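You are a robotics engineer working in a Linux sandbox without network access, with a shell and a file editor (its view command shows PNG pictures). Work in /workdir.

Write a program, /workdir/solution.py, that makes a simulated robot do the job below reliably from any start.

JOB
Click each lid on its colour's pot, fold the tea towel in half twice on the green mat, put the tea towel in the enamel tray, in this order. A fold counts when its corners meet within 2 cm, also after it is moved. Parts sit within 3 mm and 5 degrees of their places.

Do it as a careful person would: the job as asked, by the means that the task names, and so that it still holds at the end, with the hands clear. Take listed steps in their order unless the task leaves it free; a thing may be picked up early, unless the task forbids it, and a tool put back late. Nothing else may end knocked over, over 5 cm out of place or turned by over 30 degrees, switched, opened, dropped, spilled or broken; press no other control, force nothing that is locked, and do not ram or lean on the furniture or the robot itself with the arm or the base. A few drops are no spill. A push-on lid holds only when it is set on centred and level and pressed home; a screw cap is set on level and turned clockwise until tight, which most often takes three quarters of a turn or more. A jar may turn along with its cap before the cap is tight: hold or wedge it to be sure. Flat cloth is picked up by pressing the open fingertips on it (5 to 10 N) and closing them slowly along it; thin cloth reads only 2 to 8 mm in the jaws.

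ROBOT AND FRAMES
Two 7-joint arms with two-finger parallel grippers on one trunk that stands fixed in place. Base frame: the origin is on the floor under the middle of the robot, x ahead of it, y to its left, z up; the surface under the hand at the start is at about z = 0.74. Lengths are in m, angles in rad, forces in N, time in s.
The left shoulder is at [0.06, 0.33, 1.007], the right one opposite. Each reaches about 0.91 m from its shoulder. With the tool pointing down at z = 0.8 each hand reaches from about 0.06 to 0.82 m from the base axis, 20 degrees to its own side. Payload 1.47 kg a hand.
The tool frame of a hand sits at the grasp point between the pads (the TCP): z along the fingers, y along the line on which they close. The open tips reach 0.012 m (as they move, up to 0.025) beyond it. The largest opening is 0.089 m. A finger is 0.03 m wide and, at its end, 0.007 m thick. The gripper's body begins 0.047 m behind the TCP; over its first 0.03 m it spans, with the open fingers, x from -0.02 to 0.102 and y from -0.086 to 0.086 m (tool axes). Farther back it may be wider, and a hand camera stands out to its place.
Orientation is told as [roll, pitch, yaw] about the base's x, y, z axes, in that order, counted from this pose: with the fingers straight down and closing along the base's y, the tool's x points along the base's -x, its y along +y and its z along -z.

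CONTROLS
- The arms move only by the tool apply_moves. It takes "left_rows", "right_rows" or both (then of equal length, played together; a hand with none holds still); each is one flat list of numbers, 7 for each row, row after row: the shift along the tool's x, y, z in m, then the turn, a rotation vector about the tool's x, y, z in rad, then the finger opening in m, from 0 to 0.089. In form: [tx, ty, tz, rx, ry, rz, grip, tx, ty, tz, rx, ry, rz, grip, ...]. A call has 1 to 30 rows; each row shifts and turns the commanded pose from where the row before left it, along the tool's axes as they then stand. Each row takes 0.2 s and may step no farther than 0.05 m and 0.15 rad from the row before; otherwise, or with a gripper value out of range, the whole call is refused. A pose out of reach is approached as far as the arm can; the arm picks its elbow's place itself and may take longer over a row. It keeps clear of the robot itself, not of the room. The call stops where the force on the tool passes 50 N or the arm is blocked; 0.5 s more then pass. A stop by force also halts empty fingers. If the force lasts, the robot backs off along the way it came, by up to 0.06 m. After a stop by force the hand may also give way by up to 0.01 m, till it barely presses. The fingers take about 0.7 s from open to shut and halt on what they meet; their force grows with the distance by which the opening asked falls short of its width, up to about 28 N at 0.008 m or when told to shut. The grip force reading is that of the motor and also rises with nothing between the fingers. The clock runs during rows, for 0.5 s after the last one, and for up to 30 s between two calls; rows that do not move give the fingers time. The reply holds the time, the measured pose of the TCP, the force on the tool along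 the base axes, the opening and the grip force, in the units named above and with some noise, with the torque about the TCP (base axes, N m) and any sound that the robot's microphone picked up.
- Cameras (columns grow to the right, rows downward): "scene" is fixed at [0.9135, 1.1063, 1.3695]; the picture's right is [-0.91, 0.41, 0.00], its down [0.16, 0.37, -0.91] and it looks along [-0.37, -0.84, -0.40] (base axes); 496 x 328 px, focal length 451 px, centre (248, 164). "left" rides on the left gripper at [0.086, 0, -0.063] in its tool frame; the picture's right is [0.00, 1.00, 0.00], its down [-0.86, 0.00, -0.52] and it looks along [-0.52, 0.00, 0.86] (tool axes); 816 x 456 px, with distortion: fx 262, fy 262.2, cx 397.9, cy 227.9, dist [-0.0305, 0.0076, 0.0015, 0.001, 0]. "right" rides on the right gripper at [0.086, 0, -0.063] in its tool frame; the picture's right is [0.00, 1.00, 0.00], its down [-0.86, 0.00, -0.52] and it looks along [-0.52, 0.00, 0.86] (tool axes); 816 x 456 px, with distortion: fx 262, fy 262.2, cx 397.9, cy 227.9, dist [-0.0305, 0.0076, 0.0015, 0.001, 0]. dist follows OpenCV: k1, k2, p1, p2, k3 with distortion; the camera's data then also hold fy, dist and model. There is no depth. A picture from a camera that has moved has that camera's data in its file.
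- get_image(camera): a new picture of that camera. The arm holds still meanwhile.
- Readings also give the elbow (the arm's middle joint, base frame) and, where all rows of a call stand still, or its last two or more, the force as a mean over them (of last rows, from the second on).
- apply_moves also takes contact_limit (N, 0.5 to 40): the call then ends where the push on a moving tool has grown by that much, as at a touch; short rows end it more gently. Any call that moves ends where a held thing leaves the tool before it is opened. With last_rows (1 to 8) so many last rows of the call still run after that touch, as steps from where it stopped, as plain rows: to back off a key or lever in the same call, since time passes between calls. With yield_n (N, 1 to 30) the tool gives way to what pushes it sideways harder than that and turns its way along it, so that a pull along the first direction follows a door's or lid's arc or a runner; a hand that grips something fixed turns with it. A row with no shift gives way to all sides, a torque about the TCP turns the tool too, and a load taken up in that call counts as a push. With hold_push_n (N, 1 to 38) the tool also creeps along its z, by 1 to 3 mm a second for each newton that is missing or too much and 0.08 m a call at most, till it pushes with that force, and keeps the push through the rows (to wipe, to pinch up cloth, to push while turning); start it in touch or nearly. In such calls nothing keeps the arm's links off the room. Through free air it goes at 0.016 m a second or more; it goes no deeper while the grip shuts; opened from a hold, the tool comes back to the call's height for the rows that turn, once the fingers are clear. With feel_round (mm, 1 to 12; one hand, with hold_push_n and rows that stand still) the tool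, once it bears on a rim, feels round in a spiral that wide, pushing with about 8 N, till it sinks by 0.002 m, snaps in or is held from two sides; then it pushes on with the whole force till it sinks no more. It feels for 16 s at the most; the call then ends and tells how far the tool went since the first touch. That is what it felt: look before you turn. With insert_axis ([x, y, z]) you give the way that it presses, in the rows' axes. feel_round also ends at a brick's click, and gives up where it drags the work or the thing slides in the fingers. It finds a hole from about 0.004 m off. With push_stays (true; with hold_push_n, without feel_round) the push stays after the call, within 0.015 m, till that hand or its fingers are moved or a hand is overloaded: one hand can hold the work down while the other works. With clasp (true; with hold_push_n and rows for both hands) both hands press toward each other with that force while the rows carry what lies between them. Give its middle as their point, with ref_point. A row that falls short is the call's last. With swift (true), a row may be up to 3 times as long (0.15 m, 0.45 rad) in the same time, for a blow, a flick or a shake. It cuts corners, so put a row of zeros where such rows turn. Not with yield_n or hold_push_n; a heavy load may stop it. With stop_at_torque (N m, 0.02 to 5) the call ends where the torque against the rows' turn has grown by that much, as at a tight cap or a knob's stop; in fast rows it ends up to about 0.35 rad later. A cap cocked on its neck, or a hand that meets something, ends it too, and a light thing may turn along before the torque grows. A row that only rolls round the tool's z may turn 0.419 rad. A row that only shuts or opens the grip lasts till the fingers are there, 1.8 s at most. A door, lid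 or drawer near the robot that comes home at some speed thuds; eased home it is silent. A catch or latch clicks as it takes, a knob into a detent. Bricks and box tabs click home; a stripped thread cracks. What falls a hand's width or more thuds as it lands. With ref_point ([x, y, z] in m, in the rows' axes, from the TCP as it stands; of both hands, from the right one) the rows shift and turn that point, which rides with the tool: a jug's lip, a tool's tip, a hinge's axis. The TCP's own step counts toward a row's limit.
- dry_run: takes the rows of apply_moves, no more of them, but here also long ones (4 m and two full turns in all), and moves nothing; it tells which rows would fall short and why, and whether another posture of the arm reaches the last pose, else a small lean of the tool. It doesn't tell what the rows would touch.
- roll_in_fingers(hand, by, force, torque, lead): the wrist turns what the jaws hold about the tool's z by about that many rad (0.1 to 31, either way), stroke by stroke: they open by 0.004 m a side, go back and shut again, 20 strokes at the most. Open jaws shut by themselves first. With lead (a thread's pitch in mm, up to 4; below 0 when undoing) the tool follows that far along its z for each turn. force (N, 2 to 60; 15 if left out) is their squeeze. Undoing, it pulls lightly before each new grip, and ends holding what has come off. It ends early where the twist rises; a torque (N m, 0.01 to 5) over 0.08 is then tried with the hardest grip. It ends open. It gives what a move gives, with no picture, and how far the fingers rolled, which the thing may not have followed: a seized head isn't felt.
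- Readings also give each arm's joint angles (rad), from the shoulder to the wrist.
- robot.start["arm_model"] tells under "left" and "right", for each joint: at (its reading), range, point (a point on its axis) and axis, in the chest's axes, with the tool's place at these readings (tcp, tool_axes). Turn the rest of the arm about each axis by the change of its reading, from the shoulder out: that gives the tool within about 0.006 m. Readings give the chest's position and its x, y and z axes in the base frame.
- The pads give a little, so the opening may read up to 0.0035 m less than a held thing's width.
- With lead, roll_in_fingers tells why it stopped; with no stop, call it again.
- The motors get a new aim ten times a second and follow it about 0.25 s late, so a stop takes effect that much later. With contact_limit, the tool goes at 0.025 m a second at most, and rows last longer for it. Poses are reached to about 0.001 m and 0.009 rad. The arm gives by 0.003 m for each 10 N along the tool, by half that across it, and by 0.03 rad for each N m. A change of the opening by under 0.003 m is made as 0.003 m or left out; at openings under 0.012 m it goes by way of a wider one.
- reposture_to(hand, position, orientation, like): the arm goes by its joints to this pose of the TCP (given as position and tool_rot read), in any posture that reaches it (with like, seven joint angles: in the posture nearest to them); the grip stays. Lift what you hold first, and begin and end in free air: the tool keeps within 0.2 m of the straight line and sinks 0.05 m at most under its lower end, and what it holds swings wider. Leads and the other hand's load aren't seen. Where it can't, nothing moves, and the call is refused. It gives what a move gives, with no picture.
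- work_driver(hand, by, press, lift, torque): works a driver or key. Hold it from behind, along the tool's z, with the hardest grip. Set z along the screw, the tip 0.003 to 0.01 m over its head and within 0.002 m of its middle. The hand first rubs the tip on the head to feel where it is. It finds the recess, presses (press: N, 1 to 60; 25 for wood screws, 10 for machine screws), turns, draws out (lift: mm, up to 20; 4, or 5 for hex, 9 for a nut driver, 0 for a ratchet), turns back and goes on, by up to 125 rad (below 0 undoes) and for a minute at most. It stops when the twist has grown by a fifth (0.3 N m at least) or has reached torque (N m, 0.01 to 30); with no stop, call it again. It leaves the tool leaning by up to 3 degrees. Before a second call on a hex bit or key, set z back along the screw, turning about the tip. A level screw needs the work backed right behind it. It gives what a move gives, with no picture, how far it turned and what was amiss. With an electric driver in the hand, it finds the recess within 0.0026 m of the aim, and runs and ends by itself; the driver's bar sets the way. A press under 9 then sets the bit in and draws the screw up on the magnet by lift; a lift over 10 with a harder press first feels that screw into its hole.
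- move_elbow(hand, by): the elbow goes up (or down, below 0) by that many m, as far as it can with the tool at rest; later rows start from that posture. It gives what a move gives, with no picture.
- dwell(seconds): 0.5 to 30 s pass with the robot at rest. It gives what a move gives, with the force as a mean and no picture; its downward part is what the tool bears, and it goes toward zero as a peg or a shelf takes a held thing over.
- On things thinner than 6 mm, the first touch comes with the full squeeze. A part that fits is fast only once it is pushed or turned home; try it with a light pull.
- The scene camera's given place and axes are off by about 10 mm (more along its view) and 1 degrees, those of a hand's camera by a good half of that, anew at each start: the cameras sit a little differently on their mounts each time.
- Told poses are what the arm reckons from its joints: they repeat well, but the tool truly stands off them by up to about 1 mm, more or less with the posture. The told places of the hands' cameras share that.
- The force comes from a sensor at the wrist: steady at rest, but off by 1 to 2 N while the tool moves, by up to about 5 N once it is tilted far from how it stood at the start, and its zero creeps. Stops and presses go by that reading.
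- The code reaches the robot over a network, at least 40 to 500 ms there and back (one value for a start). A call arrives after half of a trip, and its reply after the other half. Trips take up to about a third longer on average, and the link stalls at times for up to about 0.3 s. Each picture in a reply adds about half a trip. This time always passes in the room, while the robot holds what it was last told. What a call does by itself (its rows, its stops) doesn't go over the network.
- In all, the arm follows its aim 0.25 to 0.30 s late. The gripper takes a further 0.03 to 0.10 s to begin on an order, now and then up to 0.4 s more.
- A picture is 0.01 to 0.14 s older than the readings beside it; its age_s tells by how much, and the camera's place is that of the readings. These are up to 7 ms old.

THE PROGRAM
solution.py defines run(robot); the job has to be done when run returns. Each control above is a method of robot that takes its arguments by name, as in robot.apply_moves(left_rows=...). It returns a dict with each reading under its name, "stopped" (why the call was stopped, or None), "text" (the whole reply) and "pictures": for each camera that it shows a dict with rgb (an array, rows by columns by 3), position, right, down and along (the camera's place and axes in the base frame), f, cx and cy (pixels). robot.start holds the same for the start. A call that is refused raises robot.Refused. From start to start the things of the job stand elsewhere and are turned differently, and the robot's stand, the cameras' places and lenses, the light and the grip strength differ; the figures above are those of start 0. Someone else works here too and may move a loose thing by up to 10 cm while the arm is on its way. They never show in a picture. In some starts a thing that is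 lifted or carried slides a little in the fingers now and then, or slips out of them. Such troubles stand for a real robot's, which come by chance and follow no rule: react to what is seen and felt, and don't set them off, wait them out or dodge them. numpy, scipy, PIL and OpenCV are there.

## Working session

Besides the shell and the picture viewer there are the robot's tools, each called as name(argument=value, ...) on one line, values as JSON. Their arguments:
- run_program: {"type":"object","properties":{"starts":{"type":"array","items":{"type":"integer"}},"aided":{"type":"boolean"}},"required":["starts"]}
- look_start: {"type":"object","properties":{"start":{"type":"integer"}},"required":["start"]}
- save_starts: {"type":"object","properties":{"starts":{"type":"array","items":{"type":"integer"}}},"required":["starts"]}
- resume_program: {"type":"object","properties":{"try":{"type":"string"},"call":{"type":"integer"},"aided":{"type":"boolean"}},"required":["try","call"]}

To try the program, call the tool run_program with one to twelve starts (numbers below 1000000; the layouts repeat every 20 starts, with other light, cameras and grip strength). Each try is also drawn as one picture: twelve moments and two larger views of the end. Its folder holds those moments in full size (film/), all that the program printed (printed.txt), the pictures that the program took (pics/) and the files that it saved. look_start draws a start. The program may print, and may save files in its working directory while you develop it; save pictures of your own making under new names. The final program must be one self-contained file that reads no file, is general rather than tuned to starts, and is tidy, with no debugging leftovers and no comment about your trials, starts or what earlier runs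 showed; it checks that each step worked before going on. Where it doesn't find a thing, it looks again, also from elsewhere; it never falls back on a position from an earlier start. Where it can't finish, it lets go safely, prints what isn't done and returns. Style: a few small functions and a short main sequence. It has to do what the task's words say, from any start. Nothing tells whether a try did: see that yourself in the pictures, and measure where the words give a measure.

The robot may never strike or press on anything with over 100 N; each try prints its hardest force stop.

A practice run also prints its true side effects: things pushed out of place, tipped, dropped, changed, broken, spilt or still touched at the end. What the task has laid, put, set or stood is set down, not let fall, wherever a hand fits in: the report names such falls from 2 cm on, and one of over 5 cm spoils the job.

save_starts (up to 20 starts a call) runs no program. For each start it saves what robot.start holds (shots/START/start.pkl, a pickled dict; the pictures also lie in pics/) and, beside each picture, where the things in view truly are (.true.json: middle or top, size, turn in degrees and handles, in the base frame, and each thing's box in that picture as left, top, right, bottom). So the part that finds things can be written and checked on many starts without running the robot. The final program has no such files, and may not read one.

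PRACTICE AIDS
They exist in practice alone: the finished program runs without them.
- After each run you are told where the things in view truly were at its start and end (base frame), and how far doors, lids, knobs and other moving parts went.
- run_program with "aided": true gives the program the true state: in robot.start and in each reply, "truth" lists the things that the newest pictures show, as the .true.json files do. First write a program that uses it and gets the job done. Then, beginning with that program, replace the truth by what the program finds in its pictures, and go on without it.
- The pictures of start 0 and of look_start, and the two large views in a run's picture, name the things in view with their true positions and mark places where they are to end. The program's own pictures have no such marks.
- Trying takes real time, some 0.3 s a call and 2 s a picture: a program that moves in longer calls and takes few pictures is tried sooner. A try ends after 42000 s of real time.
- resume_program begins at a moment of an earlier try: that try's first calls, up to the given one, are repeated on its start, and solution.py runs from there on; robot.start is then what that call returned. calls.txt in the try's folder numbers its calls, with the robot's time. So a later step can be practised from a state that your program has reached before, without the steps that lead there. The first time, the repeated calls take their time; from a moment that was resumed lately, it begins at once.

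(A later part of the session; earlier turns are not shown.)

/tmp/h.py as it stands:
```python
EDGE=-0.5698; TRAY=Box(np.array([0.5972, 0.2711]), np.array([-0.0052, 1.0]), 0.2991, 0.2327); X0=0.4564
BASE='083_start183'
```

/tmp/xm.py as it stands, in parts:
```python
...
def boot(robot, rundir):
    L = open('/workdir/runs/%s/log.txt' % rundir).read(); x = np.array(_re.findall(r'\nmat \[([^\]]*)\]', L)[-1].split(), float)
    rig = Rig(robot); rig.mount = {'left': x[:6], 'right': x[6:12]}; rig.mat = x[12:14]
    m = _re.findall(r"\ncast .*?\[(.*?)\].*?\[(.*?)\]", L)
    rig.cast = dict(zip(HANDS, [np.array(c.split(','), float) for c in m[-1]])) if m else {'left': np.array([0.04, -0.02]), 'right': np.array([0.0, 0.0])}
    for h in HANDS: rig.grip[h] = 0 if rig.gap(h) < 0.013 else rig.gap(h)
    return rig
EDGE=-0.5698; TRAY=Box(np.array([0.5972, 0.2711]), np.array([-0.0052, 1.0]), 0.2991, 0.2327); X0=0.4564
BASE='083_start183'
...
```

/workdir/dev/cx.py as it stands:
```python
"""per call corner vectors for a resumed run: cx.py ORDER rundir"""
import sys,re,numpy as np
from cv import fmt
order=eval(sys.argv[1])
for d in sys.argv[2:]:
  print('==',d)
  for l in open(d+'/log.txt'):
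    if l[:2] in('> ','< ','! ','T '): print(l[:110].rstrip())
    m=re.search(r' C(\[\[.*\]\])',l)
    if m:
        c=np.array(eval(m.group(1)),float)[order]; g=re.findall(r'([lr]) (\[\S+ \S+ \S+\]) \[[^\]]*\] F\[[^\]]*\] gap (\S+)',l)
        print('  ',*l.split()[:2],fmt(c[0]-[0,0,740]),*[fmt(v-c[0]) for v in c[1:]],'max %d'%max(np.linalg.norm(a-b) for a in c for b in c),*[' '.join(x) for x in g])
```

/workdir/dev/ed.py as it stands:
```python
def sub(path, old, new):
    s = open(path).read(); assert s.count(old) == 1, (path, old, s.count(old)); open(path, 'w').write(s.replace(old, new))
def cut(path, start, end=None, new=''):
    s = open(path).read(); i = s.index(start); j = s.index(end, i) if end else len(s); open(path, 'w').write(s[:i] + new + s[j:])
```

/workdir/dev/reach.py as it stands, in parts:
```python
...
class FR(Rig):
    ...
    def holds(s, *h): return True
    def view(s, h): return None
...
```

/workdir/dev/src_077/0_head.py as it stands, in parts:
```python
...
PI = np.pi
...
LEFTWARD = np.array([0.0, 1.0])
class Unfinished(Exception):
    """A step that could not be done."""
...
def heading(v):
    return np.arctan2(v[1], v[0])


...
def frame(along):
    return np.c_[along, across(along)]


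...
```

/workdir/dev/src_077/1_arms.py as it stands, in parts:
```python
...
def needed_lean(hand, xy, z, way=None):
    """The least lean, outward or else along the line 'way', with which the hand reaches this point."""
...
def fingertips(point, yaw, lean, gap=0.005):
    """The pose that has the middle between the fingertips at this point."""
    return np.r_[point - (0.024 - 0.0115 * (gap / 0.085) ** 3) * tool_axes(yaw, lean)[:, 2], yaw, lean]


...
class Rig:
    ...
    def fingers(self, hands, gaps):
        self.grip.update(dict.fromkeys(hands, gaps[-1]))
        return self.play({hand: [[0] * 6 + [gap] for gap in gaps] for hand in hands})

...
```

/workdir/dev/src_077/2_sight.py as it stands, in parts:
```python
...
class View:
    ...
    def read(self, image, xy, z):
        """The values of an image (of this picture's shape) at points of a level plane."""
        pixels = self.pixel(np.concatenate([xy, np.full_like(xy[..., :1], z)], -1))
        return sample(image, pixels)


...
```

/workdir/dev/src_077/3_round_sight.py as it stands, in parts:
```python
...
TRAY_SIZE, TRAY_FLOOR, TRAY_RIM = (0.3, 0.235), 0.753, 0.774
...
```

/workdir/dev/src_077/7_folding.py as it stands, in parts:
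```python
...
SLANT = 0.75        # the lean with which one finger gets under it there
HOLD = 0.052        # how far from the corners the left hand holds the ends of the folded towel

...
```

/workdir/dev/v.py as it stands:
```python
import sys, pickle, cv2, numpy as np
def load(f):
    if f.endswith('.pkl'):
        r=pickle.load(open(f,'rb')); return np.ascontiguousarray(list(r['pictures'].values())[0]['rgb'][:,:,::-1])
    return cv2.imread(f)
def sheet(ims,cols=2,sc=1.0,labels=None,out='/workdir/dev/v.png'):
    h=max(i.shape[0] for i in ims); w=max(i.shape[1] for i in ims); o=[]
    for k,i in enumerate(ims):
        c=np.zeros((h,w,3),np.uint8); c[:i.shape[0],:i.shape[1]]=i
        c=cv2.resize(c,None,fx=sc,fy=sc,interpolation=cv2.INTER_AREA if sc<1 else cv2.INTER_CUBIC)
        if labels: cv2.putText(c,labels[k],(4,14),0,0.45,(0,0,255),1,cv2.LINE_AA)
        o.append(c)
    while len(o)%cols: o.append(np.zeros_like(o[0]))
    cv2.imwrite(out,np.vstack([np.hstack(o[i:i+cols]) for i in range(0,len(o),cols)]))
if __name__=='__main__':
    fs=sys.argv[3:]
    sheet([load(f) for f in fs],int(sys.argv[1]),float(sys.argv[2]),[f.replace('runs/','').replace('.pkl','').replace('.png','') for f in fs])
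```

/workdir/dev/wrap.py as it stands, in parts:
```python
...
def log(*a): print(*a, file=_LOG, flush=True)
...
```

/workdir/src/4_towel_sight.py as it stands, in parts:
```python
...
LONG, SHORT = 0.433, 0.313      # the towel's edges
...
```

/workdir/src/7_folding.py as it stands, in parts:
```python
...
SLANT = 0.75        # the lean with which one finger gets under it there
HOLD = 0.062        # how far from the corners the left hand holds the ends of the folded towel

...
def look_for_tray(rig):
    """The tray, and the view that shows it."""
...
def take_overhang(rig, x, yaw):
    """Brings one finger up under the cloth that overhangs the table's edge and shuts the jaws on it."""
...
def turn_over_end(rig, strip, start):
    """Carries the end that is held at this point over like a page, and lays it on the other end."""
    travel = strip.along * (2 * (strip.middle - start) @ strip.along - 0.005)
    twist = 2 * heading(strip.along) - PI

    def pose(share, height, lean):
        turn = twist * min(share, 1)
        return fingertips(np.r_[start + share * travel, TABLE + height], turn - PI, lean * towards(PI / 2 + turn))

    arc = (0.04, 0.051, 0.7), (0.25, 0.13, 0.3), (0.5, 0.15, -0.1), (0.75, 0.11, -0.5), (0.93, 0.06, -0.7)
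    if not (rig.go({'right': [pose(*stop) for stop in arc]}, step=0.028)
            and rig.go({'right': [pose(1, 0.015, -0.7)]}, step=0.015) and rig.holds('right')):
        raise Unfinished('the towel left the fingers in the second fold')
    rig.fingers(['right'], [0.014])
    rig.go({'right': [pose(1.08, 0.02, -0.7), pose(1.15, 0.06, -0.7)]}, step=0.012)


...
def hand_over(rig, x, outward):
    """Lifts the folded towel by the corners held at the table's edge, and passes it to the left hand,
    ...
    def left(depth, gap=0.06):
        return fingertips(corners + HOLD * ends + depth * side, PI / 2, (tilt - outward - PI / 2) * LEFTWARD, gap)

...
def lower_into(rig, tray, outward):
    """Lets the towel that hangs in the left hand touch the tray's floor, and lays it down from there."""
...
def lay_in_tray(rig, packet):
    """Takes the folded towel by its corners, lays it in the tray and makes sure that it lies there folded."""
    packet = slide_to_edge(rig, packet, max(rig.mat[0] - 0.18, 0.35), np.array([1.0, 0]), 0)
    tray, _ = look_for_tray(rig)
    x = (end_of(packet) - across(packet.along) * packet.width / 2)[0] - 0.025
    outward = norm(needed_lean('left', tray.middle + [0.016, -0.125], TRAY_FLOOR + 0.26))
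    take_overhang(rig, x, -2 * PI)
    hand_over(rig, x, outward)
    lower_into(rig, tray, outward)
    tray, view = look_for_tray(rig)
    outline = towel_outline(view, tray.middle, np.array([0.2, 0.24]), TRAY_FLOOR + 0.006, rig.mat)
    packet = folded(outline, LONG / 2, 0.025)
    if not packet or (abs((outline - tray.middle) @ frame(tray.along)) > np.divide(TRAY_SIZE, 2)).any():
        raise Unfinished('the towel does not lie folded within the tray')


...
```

```bash
cd /workdir; python3 dev/cx.py "[0,3,2,1]" runs/084_start183 runs/085_start183 | cut -c1-150; cat dev/crop.py; nproc
```

```text
== runs/084_start183
> take_overhang 0.4264, -6.2832
   #1 t=299.3 (478,-586, -5) (  1, -6, -1) ( -2, -6,  2) ( -3, -3, 10) max 12 r [0.4259, -0.6031, 0.8458] 0.0745
   #2 t=302.1 (478,-586, -5) (  1, -6, -1) ( -2, -6,  2) ( -3, -3, 10) max 12 r [0.4266, -0.5596, 0.749] 0.0745
   #3 t=303.4 (477,-587,  9) (  1, -6,  4) ( -2, -6,  7) ( -3,  0, 12) max 12 r [0.4265, -0.5585, 0.78] 0.0745
   #4 t=306.6 (476,-589, 11) (  2,  1, 15) ( -1,  0, 18) ( -4,  9, 23) max 25 r [0.4275, -0.587, 0.7671] 0.0044
< take_overhang None
   #5 t=312.0 (478,-27,302) (-25,  8, 16) (-28,  2, 16) (-39, -1, 12) max 40 r [0.4509, -0.0598, 1.0272] 0.0041
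   #6 t=313.8 (475,-25,304) (-21,  5, 14) (-25, -1, 15) (-36, -3, 10) max 37 l [0.4511, 0.0028, 1.1625] 0.0748
   #9 t=316.4 (476,-26,304) (-21,  6, 14) (-25,  0, 15) (-37, -2, 10) max 38 l [0.4495, -0.0247, 1.0536] 0.0748
   #11 t=330.6 (452,-25,309) ( -1,  5,  6) ( -2, -1,  9) ( -3, -4,  6) max 9 l [0.4506, -0.0214, 1.0612] 0.0041
   #13 t=332.2 (451,-25,309) (  0,  5,  6) ( -1, -1,  8) ( -2, -4,  6) max 9 r [0.4509, -0.0605, 1.0274] 0.0204
   #14 t=334.6 (451,-25,309) (  0,  5,  6) ( -1, -1,  9) ( -2, -4,  6) max 9 r [0.4502, -0.0997, 1.0803] 0.0201
   #15 t=336.4 (451,-25,309) ( -1,  5,  6) ( -1, -1,  9) ( -2, -5,  6) max 10 r [0.4987, -0.1315, 0.9969] 0.0201
   #16 t=338.9 (680,157,315) (  3,  3,  7) ( -2,  0,  9) ( -5, -1,  5) max 9 l [0.6805, 0.1585, 1.0683] 0.0041
   #19 t=342.0 (607,253,160) (  3,  4,  6) ( -2,  2,  7) ( -5,  1,  4) max 8 l [0.6067, 0.2571, 0.912] 0.0041
   #21 t=344.7 (536,350, 48) (  1,  6,  5) ( -4,  4,  6) ( -5,  1,  2) max 8 l [0.5328, 0.3577, 0.7979] 0.0041
   #23 t=348.1 (680,157,313) (  3,  3,  7) ( -2,  0,  8) ( -5,  0,  5) max 8 l [0.6806, 0.1591, 1.0661] 0.0041
   #24 t=350.1 (674,162,313) (  1,  6,  5) ( -4,  4,  5) ( -5,  2,  2) max 7 l [0.6705, 0.1705, 1.0619] 0.0041
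   #27 t=353.3 (604,259,158) (  0,  6,  4) ( -5,  4,  5) ( -6,  1,  1) max 8 l [0.6, 0.2673, 0.9066] 0.0041
   #29 t=355.9 (537,351, 48) (  1,  5,  5) ( -4,  3,  5) ( -6,  1,  2) max 8 l [0.5334, 0.3584, 0.7973] 0.0041
   #31 t=359.0 (678,157,314) (  3,  2,  7) ( -1,  0,  8) ( -4,  0,  5) max 8 l [0.6794, 0.1585, 1.0671] 0.0041
   #32 t=360.1 (678,157,314) (  3,  3,  7) ( -2,  0,  8) ( -4,  0,  5) max 8 l [0.6792, 0.1585, 1.0671] 0.0041
   #35 t=361.8 (678,157,313) (  3,  2,  7) ( -2,  0,  8) ( -4, -1,  5) max 8 l [0.6792, 0.1584, 1.0661] 0.0041
   #37 t=366.1 (534,351, 48) (  1,  5,  5) ( -4,  3,  5) ( -5,  1,  3) max 7 l [0.5308, 0.3584, 0.7981] 0.0041
   #39 t=367.6 (534,355, 40) (  0,  6,  5) ( -4,  3,  5) ( -5,  2,  3) max 7 l [0.5303, 0.3628, 0.7905] 0.0041
   #40 t=368.8 (534,351, 42) ( -3, 13,  3) ( -8, 12,  2) ( -9, 10, -2) max 14 l [0.53, 0.363, 0.7903] 0.0160
   #41 t=371.0 (532,369, 42) ( -6,  7,-15) (-14,  8,-16) (-20, -2,-28) max 34 l [0.5098, 0.3891, 0.8357] 0.0160
   #42 t=372.6 (532,369, 42) ( -6,  7,-15) (-14,  8,-16) (-20, -2,-28) max 34 l [0.4989, 0.2737, 0.9863] 0.0160
== runs/085_start183
> take_overhang 0.4564, -6.2832
   #1 t=299.1 (478,-586, -5) (  1, -6, -1) ( -2, -6,  2) ( -3, -3, 10) max 12 r [0.4563, -0.603, 0.8459] 0.0745
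   #2 t=301.0 (478,-586, -5) (  1, -6, -1) ( -2, -6,  2) ( -3, -3, 10) max 12 r [0.4561, -0.5598, 0.7489] 0.0745
   #3 t=302.4 (477,-584, 15) (  0, -6,  5) ( -3, -6,  9) ( -4,  1, 12) max 12 r [0.4561, -0.5582, 0.7806] 0.0745
   #4 t=305.6 (476,-584, 21) (  1, -5,  7) ( -3, -6,  9) ( -5, -7, 12) max 14 r [0.4574, -0.5877, 0.7678] 0.0044
< take_overhang None
> hand_over 0.4564, 0.0000
   #5 t=311.8 (454,-16,296) (  0,-10,  3) ( -1,-13,  3) ( -2,-17,  2) max 17 r [0.4527, -0.0359, 1.0257] 0.0044
   #6 t=313.8 (454,-16,296) (  0,-10,  3) ( -1,-13,  3) ( -2,-17,  2) max 17 l [0.4507, 0.1057, 1.0999] 0.0598
   #7 t=315.8 (454,-16,296) (  0,-10,  3) ( -1,-13,  3) ( -2,-17,  2) max 17 l [0.4499, 0.0235, 1.0052] 0.0598
   #8 t=325.5 (453,-16,296) ( -1, -9,  3) ( -1,-12,  3) ( -2,-16,  2) max 16 l [0.4508, 0.0268, 1.0092] 0.0048
   #9 t=326.7 (457,-19,291) (  1, -7,  6) (  1,-11,  4) ( -5,-19,  0) max 19 r [0.4532, -0.0361, 1.0258] 0.0204
   #10 t=328.3 (474,-10,287) (  4, -1, -4) (  2, -1,  2) ( -6,-19,  3) max 21 r [0.4501, -0.0822, 1.0707] 0.0204
   #11 t=330.0 (474, -9,287) (  5, -1, -4) (  2, -1,  2) ( -6,-19,  3) max 22 r [0.3492, -0.4696, 1.0502] 0.0204
< hand_over None
   #12 t=332.0 (475, -9,287) (  4, -1, -4) (  2, -1,  2) ( -6,-19,  2) max 21 r [0.5975, -0.1015, 0.9931] 0.0204
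> lower_into ([0.5972, 0.2711], [-0.0052, 1.0], 0.2991, 0.2327), 0.0000
   #13 t=335.4 (660,162,286) ( 10, -4, -3) ( 12, -4, -4) ( 19,-16, -8) max 26 l [0.6147, 0.1502, 1.0366] 0.0048
> find_tray
< find_tray None
   #16 t=339.9 (655,349, 46) ( 13, -8, -1) ( 14, -9, -3) ( 21,-17, -6) max 27 l [0.6121, 0.3384, 0.8018] 0.0048
   #18 t=342.3 (656,376, 34) ( 11, -4,  0) ( 14, -9, -2) ( 20,-18, -4) max 27 l [0.6125, 0.3655, 0.7903] 0.0048
   #20 t=343.8 (656,379, 31) ( 11, -3, -1) ( 14,-10, -6) ( 21,-20, -5) max 29 l [0.6124, 0.3652, 0.7902] 0.0156
   #21 t=346.0 (655,384, 15) ( 11, -4,  4) ( 16,-14,  3) ( 22,-24,  6) max 33 l [0.6135, 0.3979, 0.835] 0.0156
< lower_into None
   #23 t=348.7 (655,384, 15) ( 11, -4,  4) ( 16,-14,  3) ( 22,-24,  6) max 33 l [0.4985, 0.2726, 0.9858] 0.0156
> find_tray
< find_tray ([0.5973, 0.2712], [-0.0024, 1.0], 0.3003, 0.2338)
import sys,re,pickle,glob,cv2,numpy as np
sys.path.insert(0,'/workdir/dev')
from v import sheet
def crop(f,half=95,sc=2.2):
    r=pickle.load(open(f,'rb')); p=list(r['pictures'].values())[0]
    T=[x for x in r['truth'] if x['name']=='tea towel'][0]; C=np.array(T['own_corners'])
    A=np.array([p[k] for k in('right','down','along')]); 
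    def px(P):
        l=(P-p['position'])@A.T; return cv2.projectPoints(l.reshape(-1,3),np.zeros(3),np.zeros(3),np.array([[p['f'],0,p['cx']],[0,p['fy'],p['cy']],[0,0,1.]]),np.array(p['dist'],float))[0][:,0]
    c=px(np.array([T['centre']])*0.6+0.4*C.mean(0))[0].astype(int)
    im=cv2.copyMakeBorder(p['rgb'][:,:,::-1],200,200,200,200,cv2.BORDER_CONSTANT)[c[1]+200-half:c[1]+200+half,c[0]+200-half:c[0]+200+half]
    im=cv2.resize(im,None,fx=sc,fy=sc,interpolation=cv2.INTER_CUBIC)
    for k,q in enumerate((px(C)-c+half+0.5)*sc): cv2.circle(im,tuple(q.astype(int)),2,[(0,0,255),(255,0,0),(0,160,0),(0,0,0)][k],-1)
    return im
if __name__=='__main__':
    cols=int(sys.argv[1]); back=[int(x) for x in sys.argv[2].split(',')]; ims=[];lab=[]
    for d in sys.argv[3:]:
        fs=sorted(glob.glob(d+'/shot*.pkl'))
        for b in back: ims.append(crop(fs[-b],120,1.75)); lab.append(d[-8:]+' '+fs[-b].split('/')[-1][:7])
    sheet(ims,cols,1,lab)
2
```

```bash
cd /workdir; cat dev/v.py; ls runs/084_start183 runs/084_start183/pics runs/085_start183 runs/085_start183/film; python3 dev/crop.py 4 1 runs/077_start16{0,1,2,3,5,6,9} runs/077_start17{1,4,7,8}
```

```text
import sys, pickle, cv2, numpy as np
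def load(f):
    if f.endswith('.pkl'):
        r=pickle.load(open(f,'rb')); return np.ascontiguousarray(list(r['pictures'].values())[0]['rgb'][:,:,::-1])
    return cv2.imread(f)
def sheet(ims,cols=2,sc=1.0,labels=None,out='/workdir/dev/v.png'):
    h=max(i.shape[0] for i in ims); w=max(i.shape[1] for i in ims); o=[]
    for k,i in enumerate(ims):
        c=np.zeros((h,w,3),np.uint8); c[:i.shape[0],:i.shape[1]]=i
        c=cv2.resize(c,None,fx=sc,fy=sc,interpolation=cv2.INTER_AREA if sc<1 else cv2.INTER_CUBIC)
        if labels: cv2.putText(c,labels[k],(4,14),0,0.45,(0,0,255),1,cv2.LINE_AA)
        o.append(c)
    while len(o)%cols: o.append(np.zeros_like(o[0]))
    cv2.imwrite(out,np.vstack([np.hstack(o[i:i+cols]) for i in range(0,len(o),cols)]))
if __name__=='__main__':
    fs=sys.argv[3:]
    sheet([load(f) for f in fs],int(sys.argv[1]),float(sys.argv[2]),[f.replace('runs/','').replace('.pkl','').replace('.png','') for f in fs])
runs/084_start183:
calls.txt
film
film.png
log.txt
pics
printed.txt
shot001_left.pkl
shot002_scene.pkl
shot003_left.pkl
shot004_left.pkl
shot005_right.pkl
shot006_left.pkl
shot007_right.pkl
shot008_right.pkl
shot009_right.pkl
shot010_left.pkl
shot011_right.pkl
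shot012_right.pkl
shot013_right.pkl
shot014_left.pkl
shot015_right.pkl
shot016_right.pkl
shot017_left.pkl
solution.py

runs/084_start183/pics:
169_left.json
169_left.png
177_left.json
177_left.png
178_scene.json
178_scene.png
180_left.json
180_left.png
182_left.json
182_left.png
188_right.json
188_right.png
189_left.json
189_left.png
191_right.json
191_right.png
193_right.json
193_right.png
197_right.json
197_right.png
198_left.json
198_left.png
200_right.json
200_right.png
202_right.json
202_right.png
205_right.json
205_right.png
206_left.json
206_left.png
208_right.json
208_right.png
210_right.json
210_right.png
216_left.json
216_left.png

runs/085_start183:
calls.txt
film
film.png
log.txt
pics
printed.txt
shot001_right.pkl
shot002_left.pkl
shot003_right.pkl
shot004_right.pkl
shot005_right.pkl
shot006_left.pkl
solution.py

runs/085_start183/film:
00_296s.png
01_296s.png
02_312s.png
03_312s.png
04_312s.png
05_328s.png
06_328s.png
07_346s.png
08_346s.png
09_346s.png
10_349s.png
11_349s.png
```

View /workdir/dev/v.png

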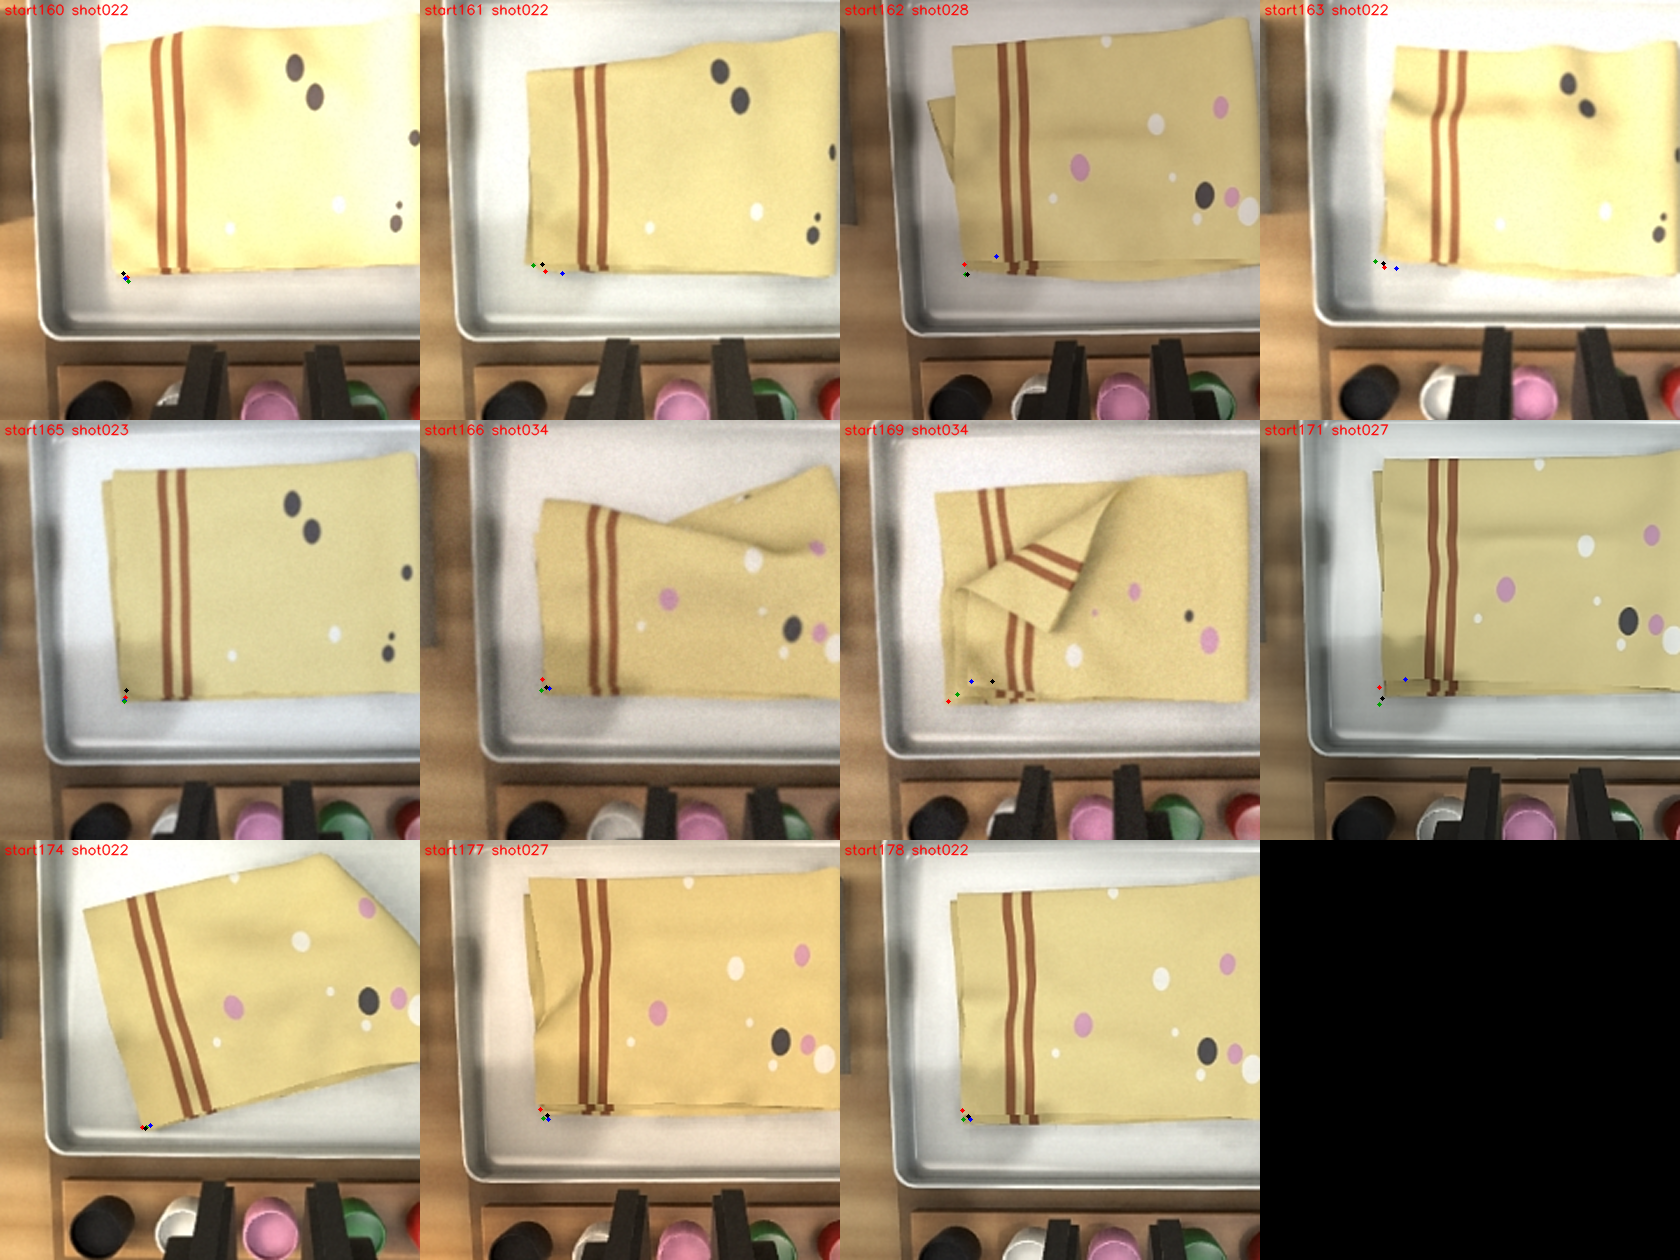

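```bash
cd /workdir; python3 dev/v.py 3 0.7 runs/085_start183/shot00{1,3,4,5}_right.pkl runs/085_start183/shot002_left.pkl runs/085_start183/shot006_left.pkl runs/084_start183/shot00{5,7,8}_right.pkl runs/084_start183/shot01{5,6}_right.pkl runs/084_start183/shot017_left.pkl
```

```text
(no output)
```

View /workdir/dev/v.png

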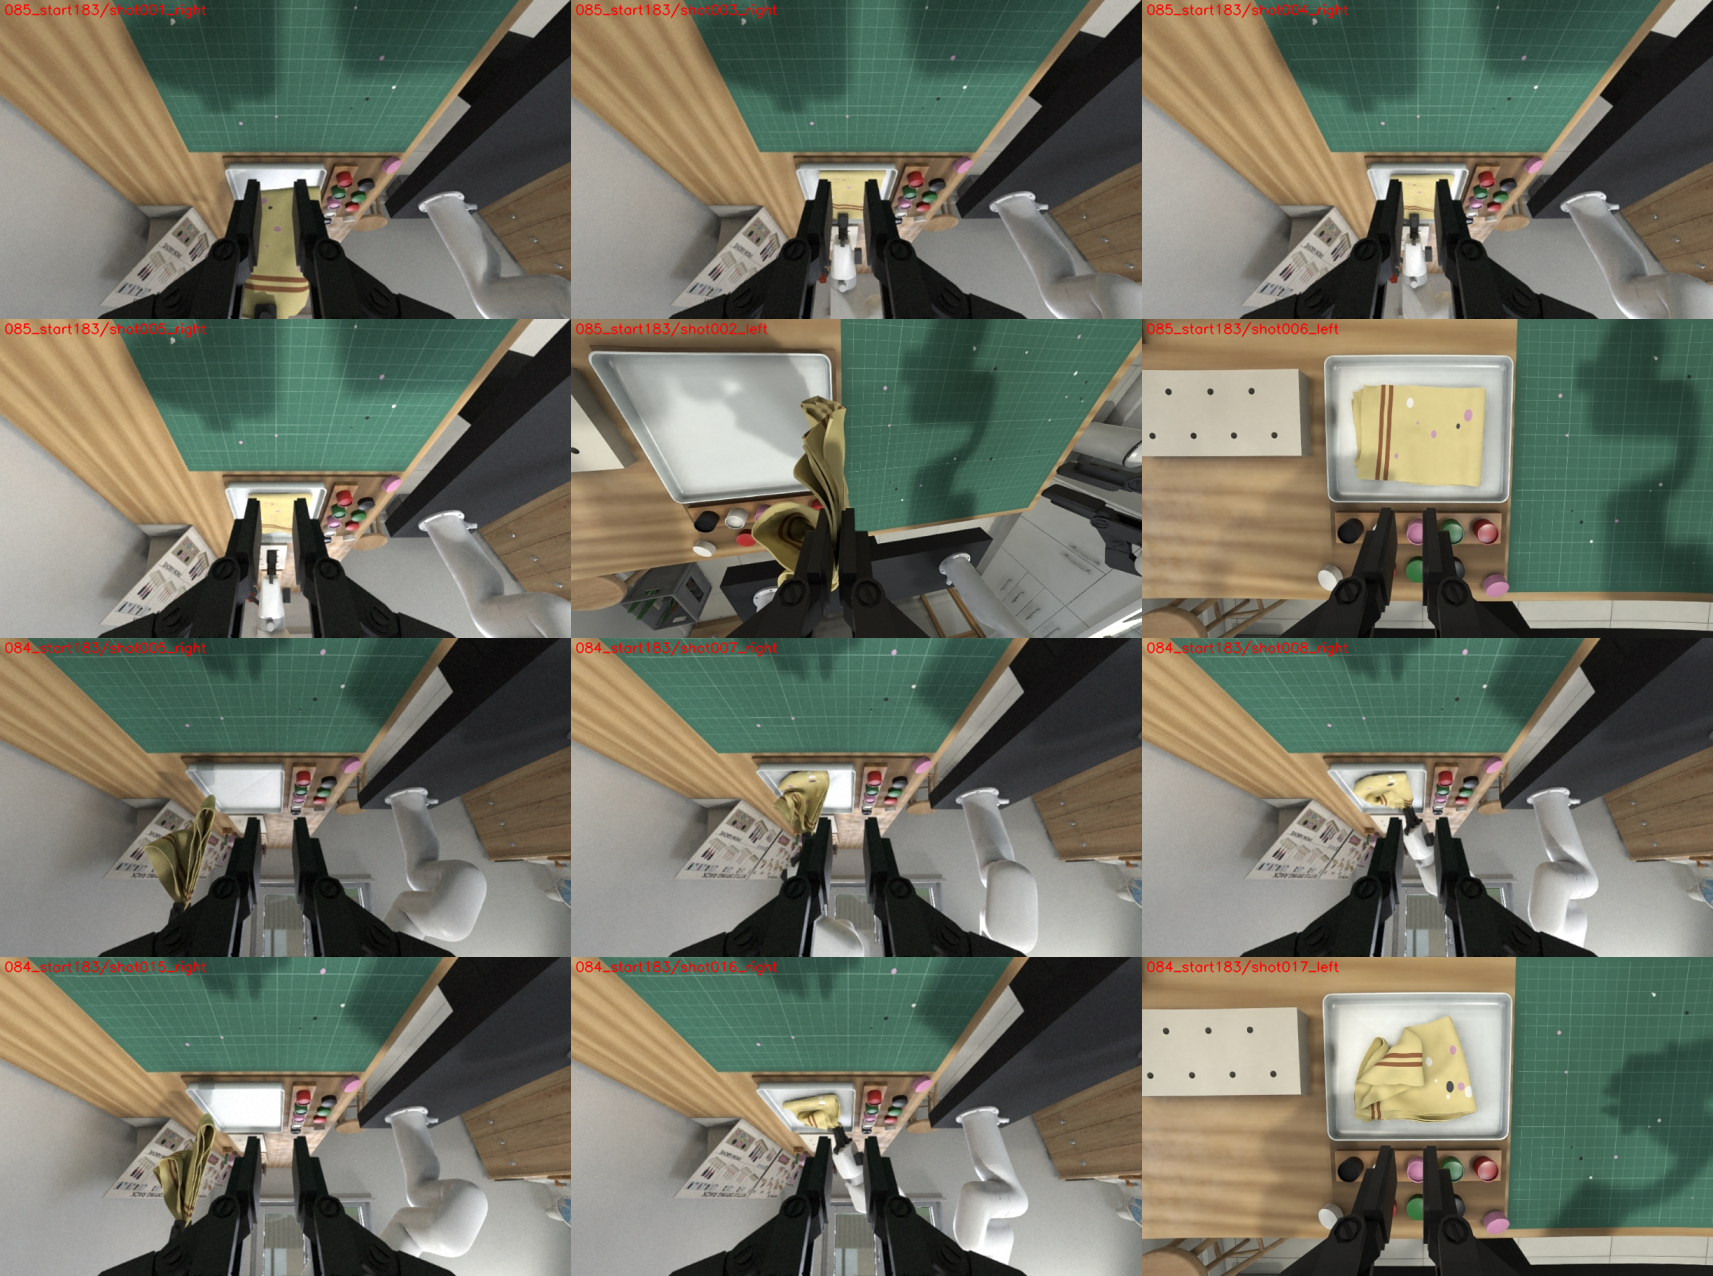

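```bash
cd /workdir; cat > dev/hang.py <<'E'
import sys,re,pickle,cv2,numpy as np
sys.path.insert(0,'/workdir/dev')
from v import sheet,load
ims=[];lab=[]
for d in sys.argv[2:]:
    L=open(d+'/log.txt').read()
    if '> lower_into' not in L: continue
    s=re.search(r'shot\d+_left',L[L.rindex('> lower_into'):]).group(0)
    ims.append(load(d+'/'+s+'.pkl')[60:,200:600]); lab.append(d[-12:])
sheet(ims,int(sys.argv[1]),0.75,lab)
E
python3 dev/hang.py 6 runs/077_* runs/083_*; sed -n '/^def hand_over/,/^def lay_in_tray/p' dev/src_077/7_folding.py | head -5; diff dev/src_076/7_folding.py dev/src_077/7_folding.py
```

```text
def hand_over(rig, x):
    """Lifts the folded towel by the corners held at the table's edge, and passes it to the left hand."""
    corners = np.array([max(0.45, rig.mat[0] - 0.15), min(-0.02, rig.mat[1] + 0.2), TABLE + 0.31])
    tilt = 0.85
    ends, side = np.array([0, np.sin(tilt), -np.cos(tilt)]), np.array([0, -np.cos(tilt), -np.sin(tilt)])
37c37
<     if not pinch(rig, spots) or not lay_out(rig, SHORT / 2 - 0.01, 0.005, 1):
---
>     if not pinch(rig, spots) or not lay_out(rig, SHORT / 2 - 0.01, 0.005, -1):
39c39
<     strip = folded(look_at_mat(rig, np.add(work_spot(rig), [SHORT / 4, 0]))[0], LONG, 0.012)
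---
>     strip = folded(look_at_mat(rig, np.add(work_spot(rig), [0.02 + SHORT / 4, 0]))[0], LONG, 0.012)
47c47
<     first, last = touching('right', start, TABLE + 0.022, -PI / 2 - turn), touching('right', end, TABLE + 0.022, -PI / 2)
---
>     first, last = [touching('right', xy, TABLE + 0.022, yaw - 1.5 * PI) for xy, yaw in ((start, -turn), (end, 0))]
84c84
< def take_overhang(rig, x):
---
> def take_overhang(rig, x, yaw):
88c88
<         return fingertips(point, -PI, SLANT * LEFTWARD, gap)
---
>         return fingertips(point, yaw, SLANT * LEFTWARD, gap)
120,121c120,121
<     start = np.array([strip.middle[0] - strip.along[0] * strip.length / 2 - 0.015, rig.edge - 0.004])
<     take_overhang(rig, start[0])
---
>     start = np.array([strip.middle[0] - strip.along[0] * strip.length / 2 + 0.005, rig.edge - 0.004])
>     take_overhang(rig, start[0], -PI)
143c143
<             for dx, y, z, turn in ((0, 0.01, 0.05, 1), (0.04, 0.07, 0.2, 1.2), (0.06, 0.14, 0.28, 1.5))]
---
>             for dx, y, z, turn in ((0, 0.01, 0.05, 2), (-0.04, 0.07, 0.2, 1.8), (-0.06, 0.14, 0.28, 1.5))]
176c176
<     packet = slide_to_edge(rig, packet, max(rig.mat[0] - 0.09, 0.47), np.array([-1.0, 0]), 0)
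---
>     packet = slide_to_edge(rig, packet, max(rig.mat[0] - 0.18, 0.35), np.array([1.0, 0]), 0)
178,179c178,179
<     x = (end_of(packet) + across(packet.along) * packet.width / 2)[0] + 0.025
<     take_overhang(rig, x)
---
>     x = (end_of(packet) - across(packet.along) * packet.width / 2)[0] - 0.025
>     take_overhang(rig, x, -2 * PI)
```

View /workdir/dev/v.png

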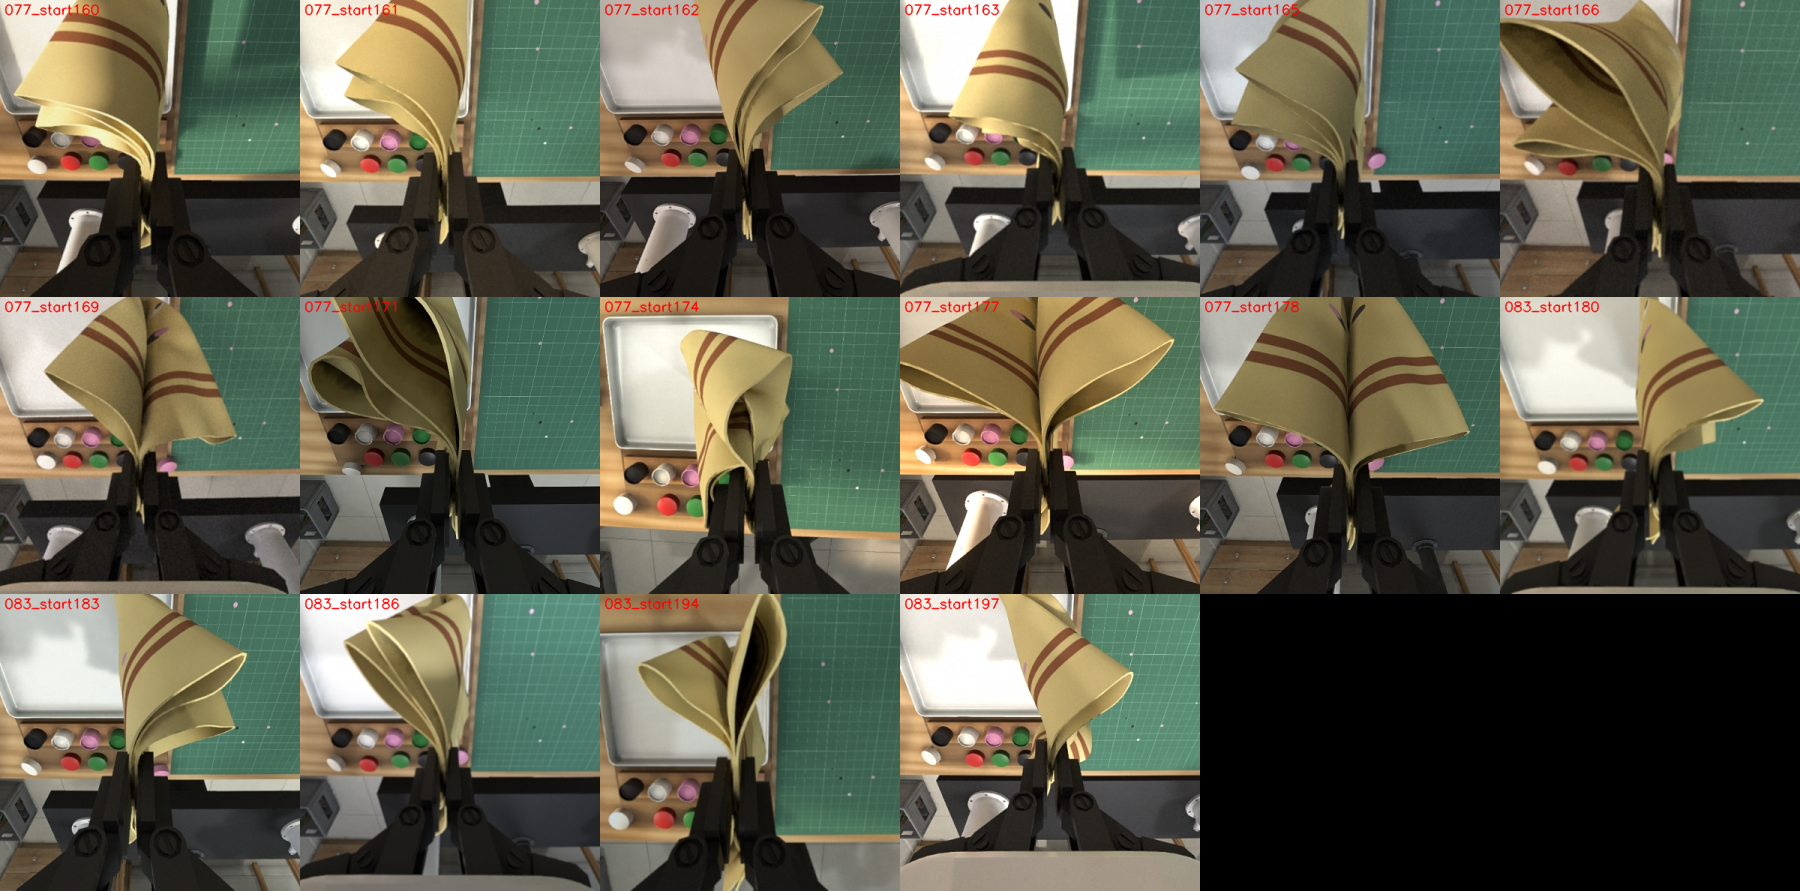

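```bash
cd /workdir; sed -n '/^def hand_over/,/^def fold_and_stow/p' runs/083_start183/solution.py; cat dev/reach.py dev/ed.py
```

```text
def hand_over(rig, x, outward):
    """Lifts the folded towel by the corners held at the table's edge, and passes it to the left hand,
    in which it will hang straight when that leans outward by so much."""
    corners = np.array([max(0.45, rig.mat[0] - 0.15), min(-0.02, rig.mat[1] + 0.2), TABLE + 0.31])
    tilt = 0.85
    ends, side = np.array([0, np.sin(tilt), -np.cos(tilt)]), np.array([0, -np.cos(tilt), -np.sin(tilt)])

    def right(depth):
        return fingertips(corners + 0.025 * side + depth * ends, -1.5 * PI, tilt * LEFTWARD)

    def left(depth, gap=0.06):
        return fingertips(corners + HOLD * ends + depth * side, 1.5 * PI, (tilt + outward - PI / 2) * LEFTWARD, gap)

    lift = [fingertips(np.array([x + dx, rig.edge + y, TABLE + z]), -turn * PI, SLANT * LEFTWARD)
            for dx, y, z, turn in ((0, 0.01, 0.05, 2), (-0.04, 0.07, 0.2, 1.8), (-0.06, 0.14, 0.28, 1.5))]
    if rig.go({'right': [*lift, right(0.024)]}, step=0.042) and rig.holds('right'):
        rig.go({'left': [left(-0.1)]}, grip=0.06, swift=True)
        for depth in (0.024, 0.04):
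            rig.go({'left': [left(-0.025), left(depth)]}, grip=0.06, step=0.025)
            if shut_along(rig, 'left', lambda gap: left(depth, gap), 0.06):
                rig.fingers(['right'], [0.02])
                rig.go({'right': [right(-0.036)]}, step=0.02)
                rig.go({'right': [parked('right')]}, swift=True)
                return
    raise Unfinished('the towel could not be passed to the left hand')


def lower_into(rig, tray, outward):
    """Lets the towel that hangs in the left hand touch the tray's floor, and lays it down from there."""
    def pose(along, height, lean):
        xy = tray.middle + frame(tray.along) @ [along, SHORT / 4 - HOLD]
        yaw = heading(tray.along) + (PI + lean * outward) / 2
        return fingertips(np.r_[xy, TRAY_FLOOR + height], yaw, -frame(tray.along) @ [lean, outward])

    rig.go({'left': [pose(-0.11, 0.26, 0)]})
    tray = find_tray(rig.view('left')) or tray
    down = (-0.11, 0.26, 0), (-0.11, 0.205, 0.1), (-0.06, 0.155, 0.3), (0.055, 0.05, 0.6)
    if not (rig.holds('left') and rig.go({'left': [pose(*stop) for stop in down]}, step=0.028)):
        raise Unfinished('the towel left the fingers on its way to the tray')
    rig.go({'left': [pose(0.08, 0.017, 0.6)]}, step=0.005, contact_limit=6)
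    rig.fingers(['left'], [0.016])
    rig.go({'left': [pose(0.108, 0.026, 0.55), pose(0.12, 0.06, 0.3)]}, step=0.012)


def lay_in_tray(rig, packet):
    """Takes the folded towel by its corners, lays it in the tray and makes sure that it lies there folded."""
    packet = slide_to_edge(rig, packet, max(rig.mat[0] - 0.18, 0.35), np.array([1.0, 0]), 0)
    tray, _ = look_for_tray(rig)
    x = (end_of(packet) - across(packet.along) * packet.width / 2)[0] - 0.025
    outward = norm(needed_lean('left', tray.middle - 0.11 * tray.along, TRAY_FLOOR + 0.26))
    take_overhang(rig, x, -2 * PI)
    hand_over(rig, x, outward)
    lower_into(rig, tray, outward)
    tray, view = look_for_tray(rig)
    outline = towel_outline(view, tray.middle, np.array([0.2, 0.24]), TRAY_FLOOR + 0.006, rig.mat)
    packet = folded(outline, LONG / 2, 0.025)
    if not packet or (abs((outline - tray.middle) @ frame(tray.along)) > np.divide(TRAY_SIZE, 2)).any():
        raise Unfinished('the towel does not lie folded within the tray')


def fold_and_stow(rig):
exec(open('/workdir/dev/p0.py').read())
import kin, inspect
class FR(Rig):
    def __init__(s, mat):
        s.mat = np.array(mat); s.edge = mat[1] - 0.35; s.grip = dict(left=OPEN, right=OPEN); s.P = {h: parked(h) for h in HANDS}; s.q = dict(left=None, right=None); s.rep = {}; s.last = {'stopped': None}
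    def pose(s, h): return s.P[h].copy()
    def holds(s, *h): return True
    def view(s, h): return None
    def play(s, rows, **kw): return True
    def go(s, ways, grip=None, **kw):
        who = inspect.stack()[1].function
        for h, poses in ways.items():
            for k, p in enumerate(poses):
                s.P[h] = np.array(p); R = tool_axes(p[3], p[4:]); axis = R[:, 2]
                w = np.r_[from_shoulder(h, p), p[2] - 1.007] - 0.247 * axis
                r = np.hypot(norm(np.cross(w, axis)) - 0.076, w @ axis)
                q, e = kin.ik(h, p[:3], R, s.q[h], it=40)
                if e > 0.002: q, e = kin.ik(h, p[:3], R, None, it=120)
                s.q[h] = q
                q7 = SIDE[h] * (p[3] - heading(w[:2])) - PI
                if e > 0.002 or r > 0.625 or abs(q7) > 2.7: print('   ', who, h, k, p.round(2), 'r %.3f e %.3f q7 %.2f' % (r, e, q7), q.round(1))
        return True
find_tray = lambda v: None
for mat in ((0.5,-0.22),(0.6,-0.22),(0.5,-0.27),(0.55,-0.17),(0.5,-0.12),(0.65,-0.17),(0.6,-0.32),(0.55,-0.12),(0.75,-0.17),(0.45,-0.22)):
    print(mat); rig = FR(mat); b = norm(needed_lean("left", rig.mat + [0.066, 0.365], TRAY_FLOOR + 0.26))
    rig.go({'right': [camera_over(rig.mat + [-0.12, -0.35], 0.25, -PI), camera_over(np.add(work_spot(rig), [SHORT / 4 - 0.02, 0]), 0.3, -PI)]})
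    x = max(rig.mat[0] - 0.14, 0.42); strip = Box(np.array([x, rig.edge - OVERHANG + LONG / 2]), LEFTWARD, LONG, SHORT / 2)
    slide(rig, np.add(work_spot(rig), [SHORT / 4, -0.13]), strip.middle - [0, 0.13], 0)
    rig.go({'right': [touching('right', strip.middle - [0, 0.13], TABLE + 0.022, -PI / 2), camera_over(strip.middle - [0.02, 0], 0.3, -PI)]})
    take_overhang(rig, x + 0.005, -PI); turn_over_end(rig, strip, np.array([x + 0.005, rig.edge - 0.004]))
    px = max(rig.mat[0] - 0.17, 0.35); aim = np.array([px, rig.edge - OVERHANG + 0.08])
    slide(rig, strip.middle + [0, 0.108], aim, -PI / 2)
    rig.go({'right': [touching('right', aim, TABLE + 0.022, -1.5 * PI), camera_over(aim - [0.02, 0], 0.3, -PI)]})
    take_overhang(rig, px + 0.083, -2 * PI); hand_over(rig, px + 0.083, b)
    lower_into(rig, Box(rig.mat + [0.05, 0.49], LEFTWARD, 0.3, 0.235), b)
def sub(path, old, new):
    s = open(path).read(); assert s.count(old) == 1, (path, old, s.count(old)); open(path, 'w').write(s.replace(old, new))
def cut(path, start, end=None, new=''):
    s = open(path).read(); i = s.index(start); j = s.index(end, i) if end else len(s); open(path, 'w').write(s[:i] + new + s[j:])
```

```bash
cd /workdir; python3 - <<'E'
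import sys; sys.path.insert(0,'dev')
from ed import *
p='src/7_folding.py'
sub(p,"HOLD = 0.062 ","HOLD = 0.05  ")
sub(p,"PI / 2, (tilt - outward - PI / 2) * LEFTWARD, gap)","1.5 * PI, (tilt + outward - PI / 2) * LEFTWARD, gap)")
cut(p,"def lower_into","def lay_in_tray",'''def lower_into(rig, tray, outward):
    """Trails the towel that hangs in the left hand over the tray's rim, which keeps it spread, and lays it down inside."""
    def pose(along, height, lean=0.6):
        xy = tray.middle + frame(tray.along) @ [along, SHORT / 4 - HOLD]
        yaw = heading(tray.along) + (PI + lean * outward) / 2
        return fingertips(np.r_[xy, TRAY_FLOOR + height], yaw, -frame(tray.along) @ [lean, outward])

    down = (-0.27, 0.17), (0.035, 0.05), (0.055, 0.03)
    if not (rig.go({'left': [pose(-0.28, 0.24)]}) and rig.holds('left')
            and rig.go({'left': [pose(*stop) for stop in down]}, step=0.024)):
        raise Unfinished('the towel left the fingers on its way to the tray')
    rig.go({'left': [pose(0.08, 0.017)]}, step=0.005, contact_limit=6)
    rig.fingers(['left'], [0.016])
    rig.go({'left': [pose(0.108, 0.026, 0.55), pose(0.12, 0.06, 0.3)]}, step=0.012)


''')
sub(p,"outward = norm(needed_lean('left', tray.middle + [0.016, -0.125], TRAY_FLOOR + 0.26))","outward = norm(needed_lean('left', tray.middle + [-0.028, -0.12], TRAY_FLOOR + 0.13))")
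sub(p,"@ strip.along - 0.005)","@ strip.along - 0.008)")
E
cat > dev/xc.py <<'E'
def run(robot):
    rig = boot(robot, BASE); rig.edge = EDGE
    tray = TRAY; x = X0
    outward = 0
    take_overhang(rig, x, -2 * PI)
    hand_over(rig, x, outward)
    go = rig.go
    def go2(ways, **kw):
        P = ways['left']
        if len(P) == 3: P = [P[0], 0.7 * P[0] + 0.3 * P[1], 0.4 * P[0] + 0.6 * P[1], P[1], P[2]]
        else: return go(ways, **kw)
        rig.view('left')
        for p in P:
            r = go({'left': [p]}, **kw); rig.view('left')
        return r
    rig.go = go2
    lower_into(rig, tray, outward)
    rig.go = go
    look_for_tray(rig)
E
cat dev/boot.py /tmp/h.py dev/xc.py > /tmp/xm.py; dev/mk.sh /tmp/xm.py "take_overhang hand_over lower_into find_tray"
```

```text
(no output)
```

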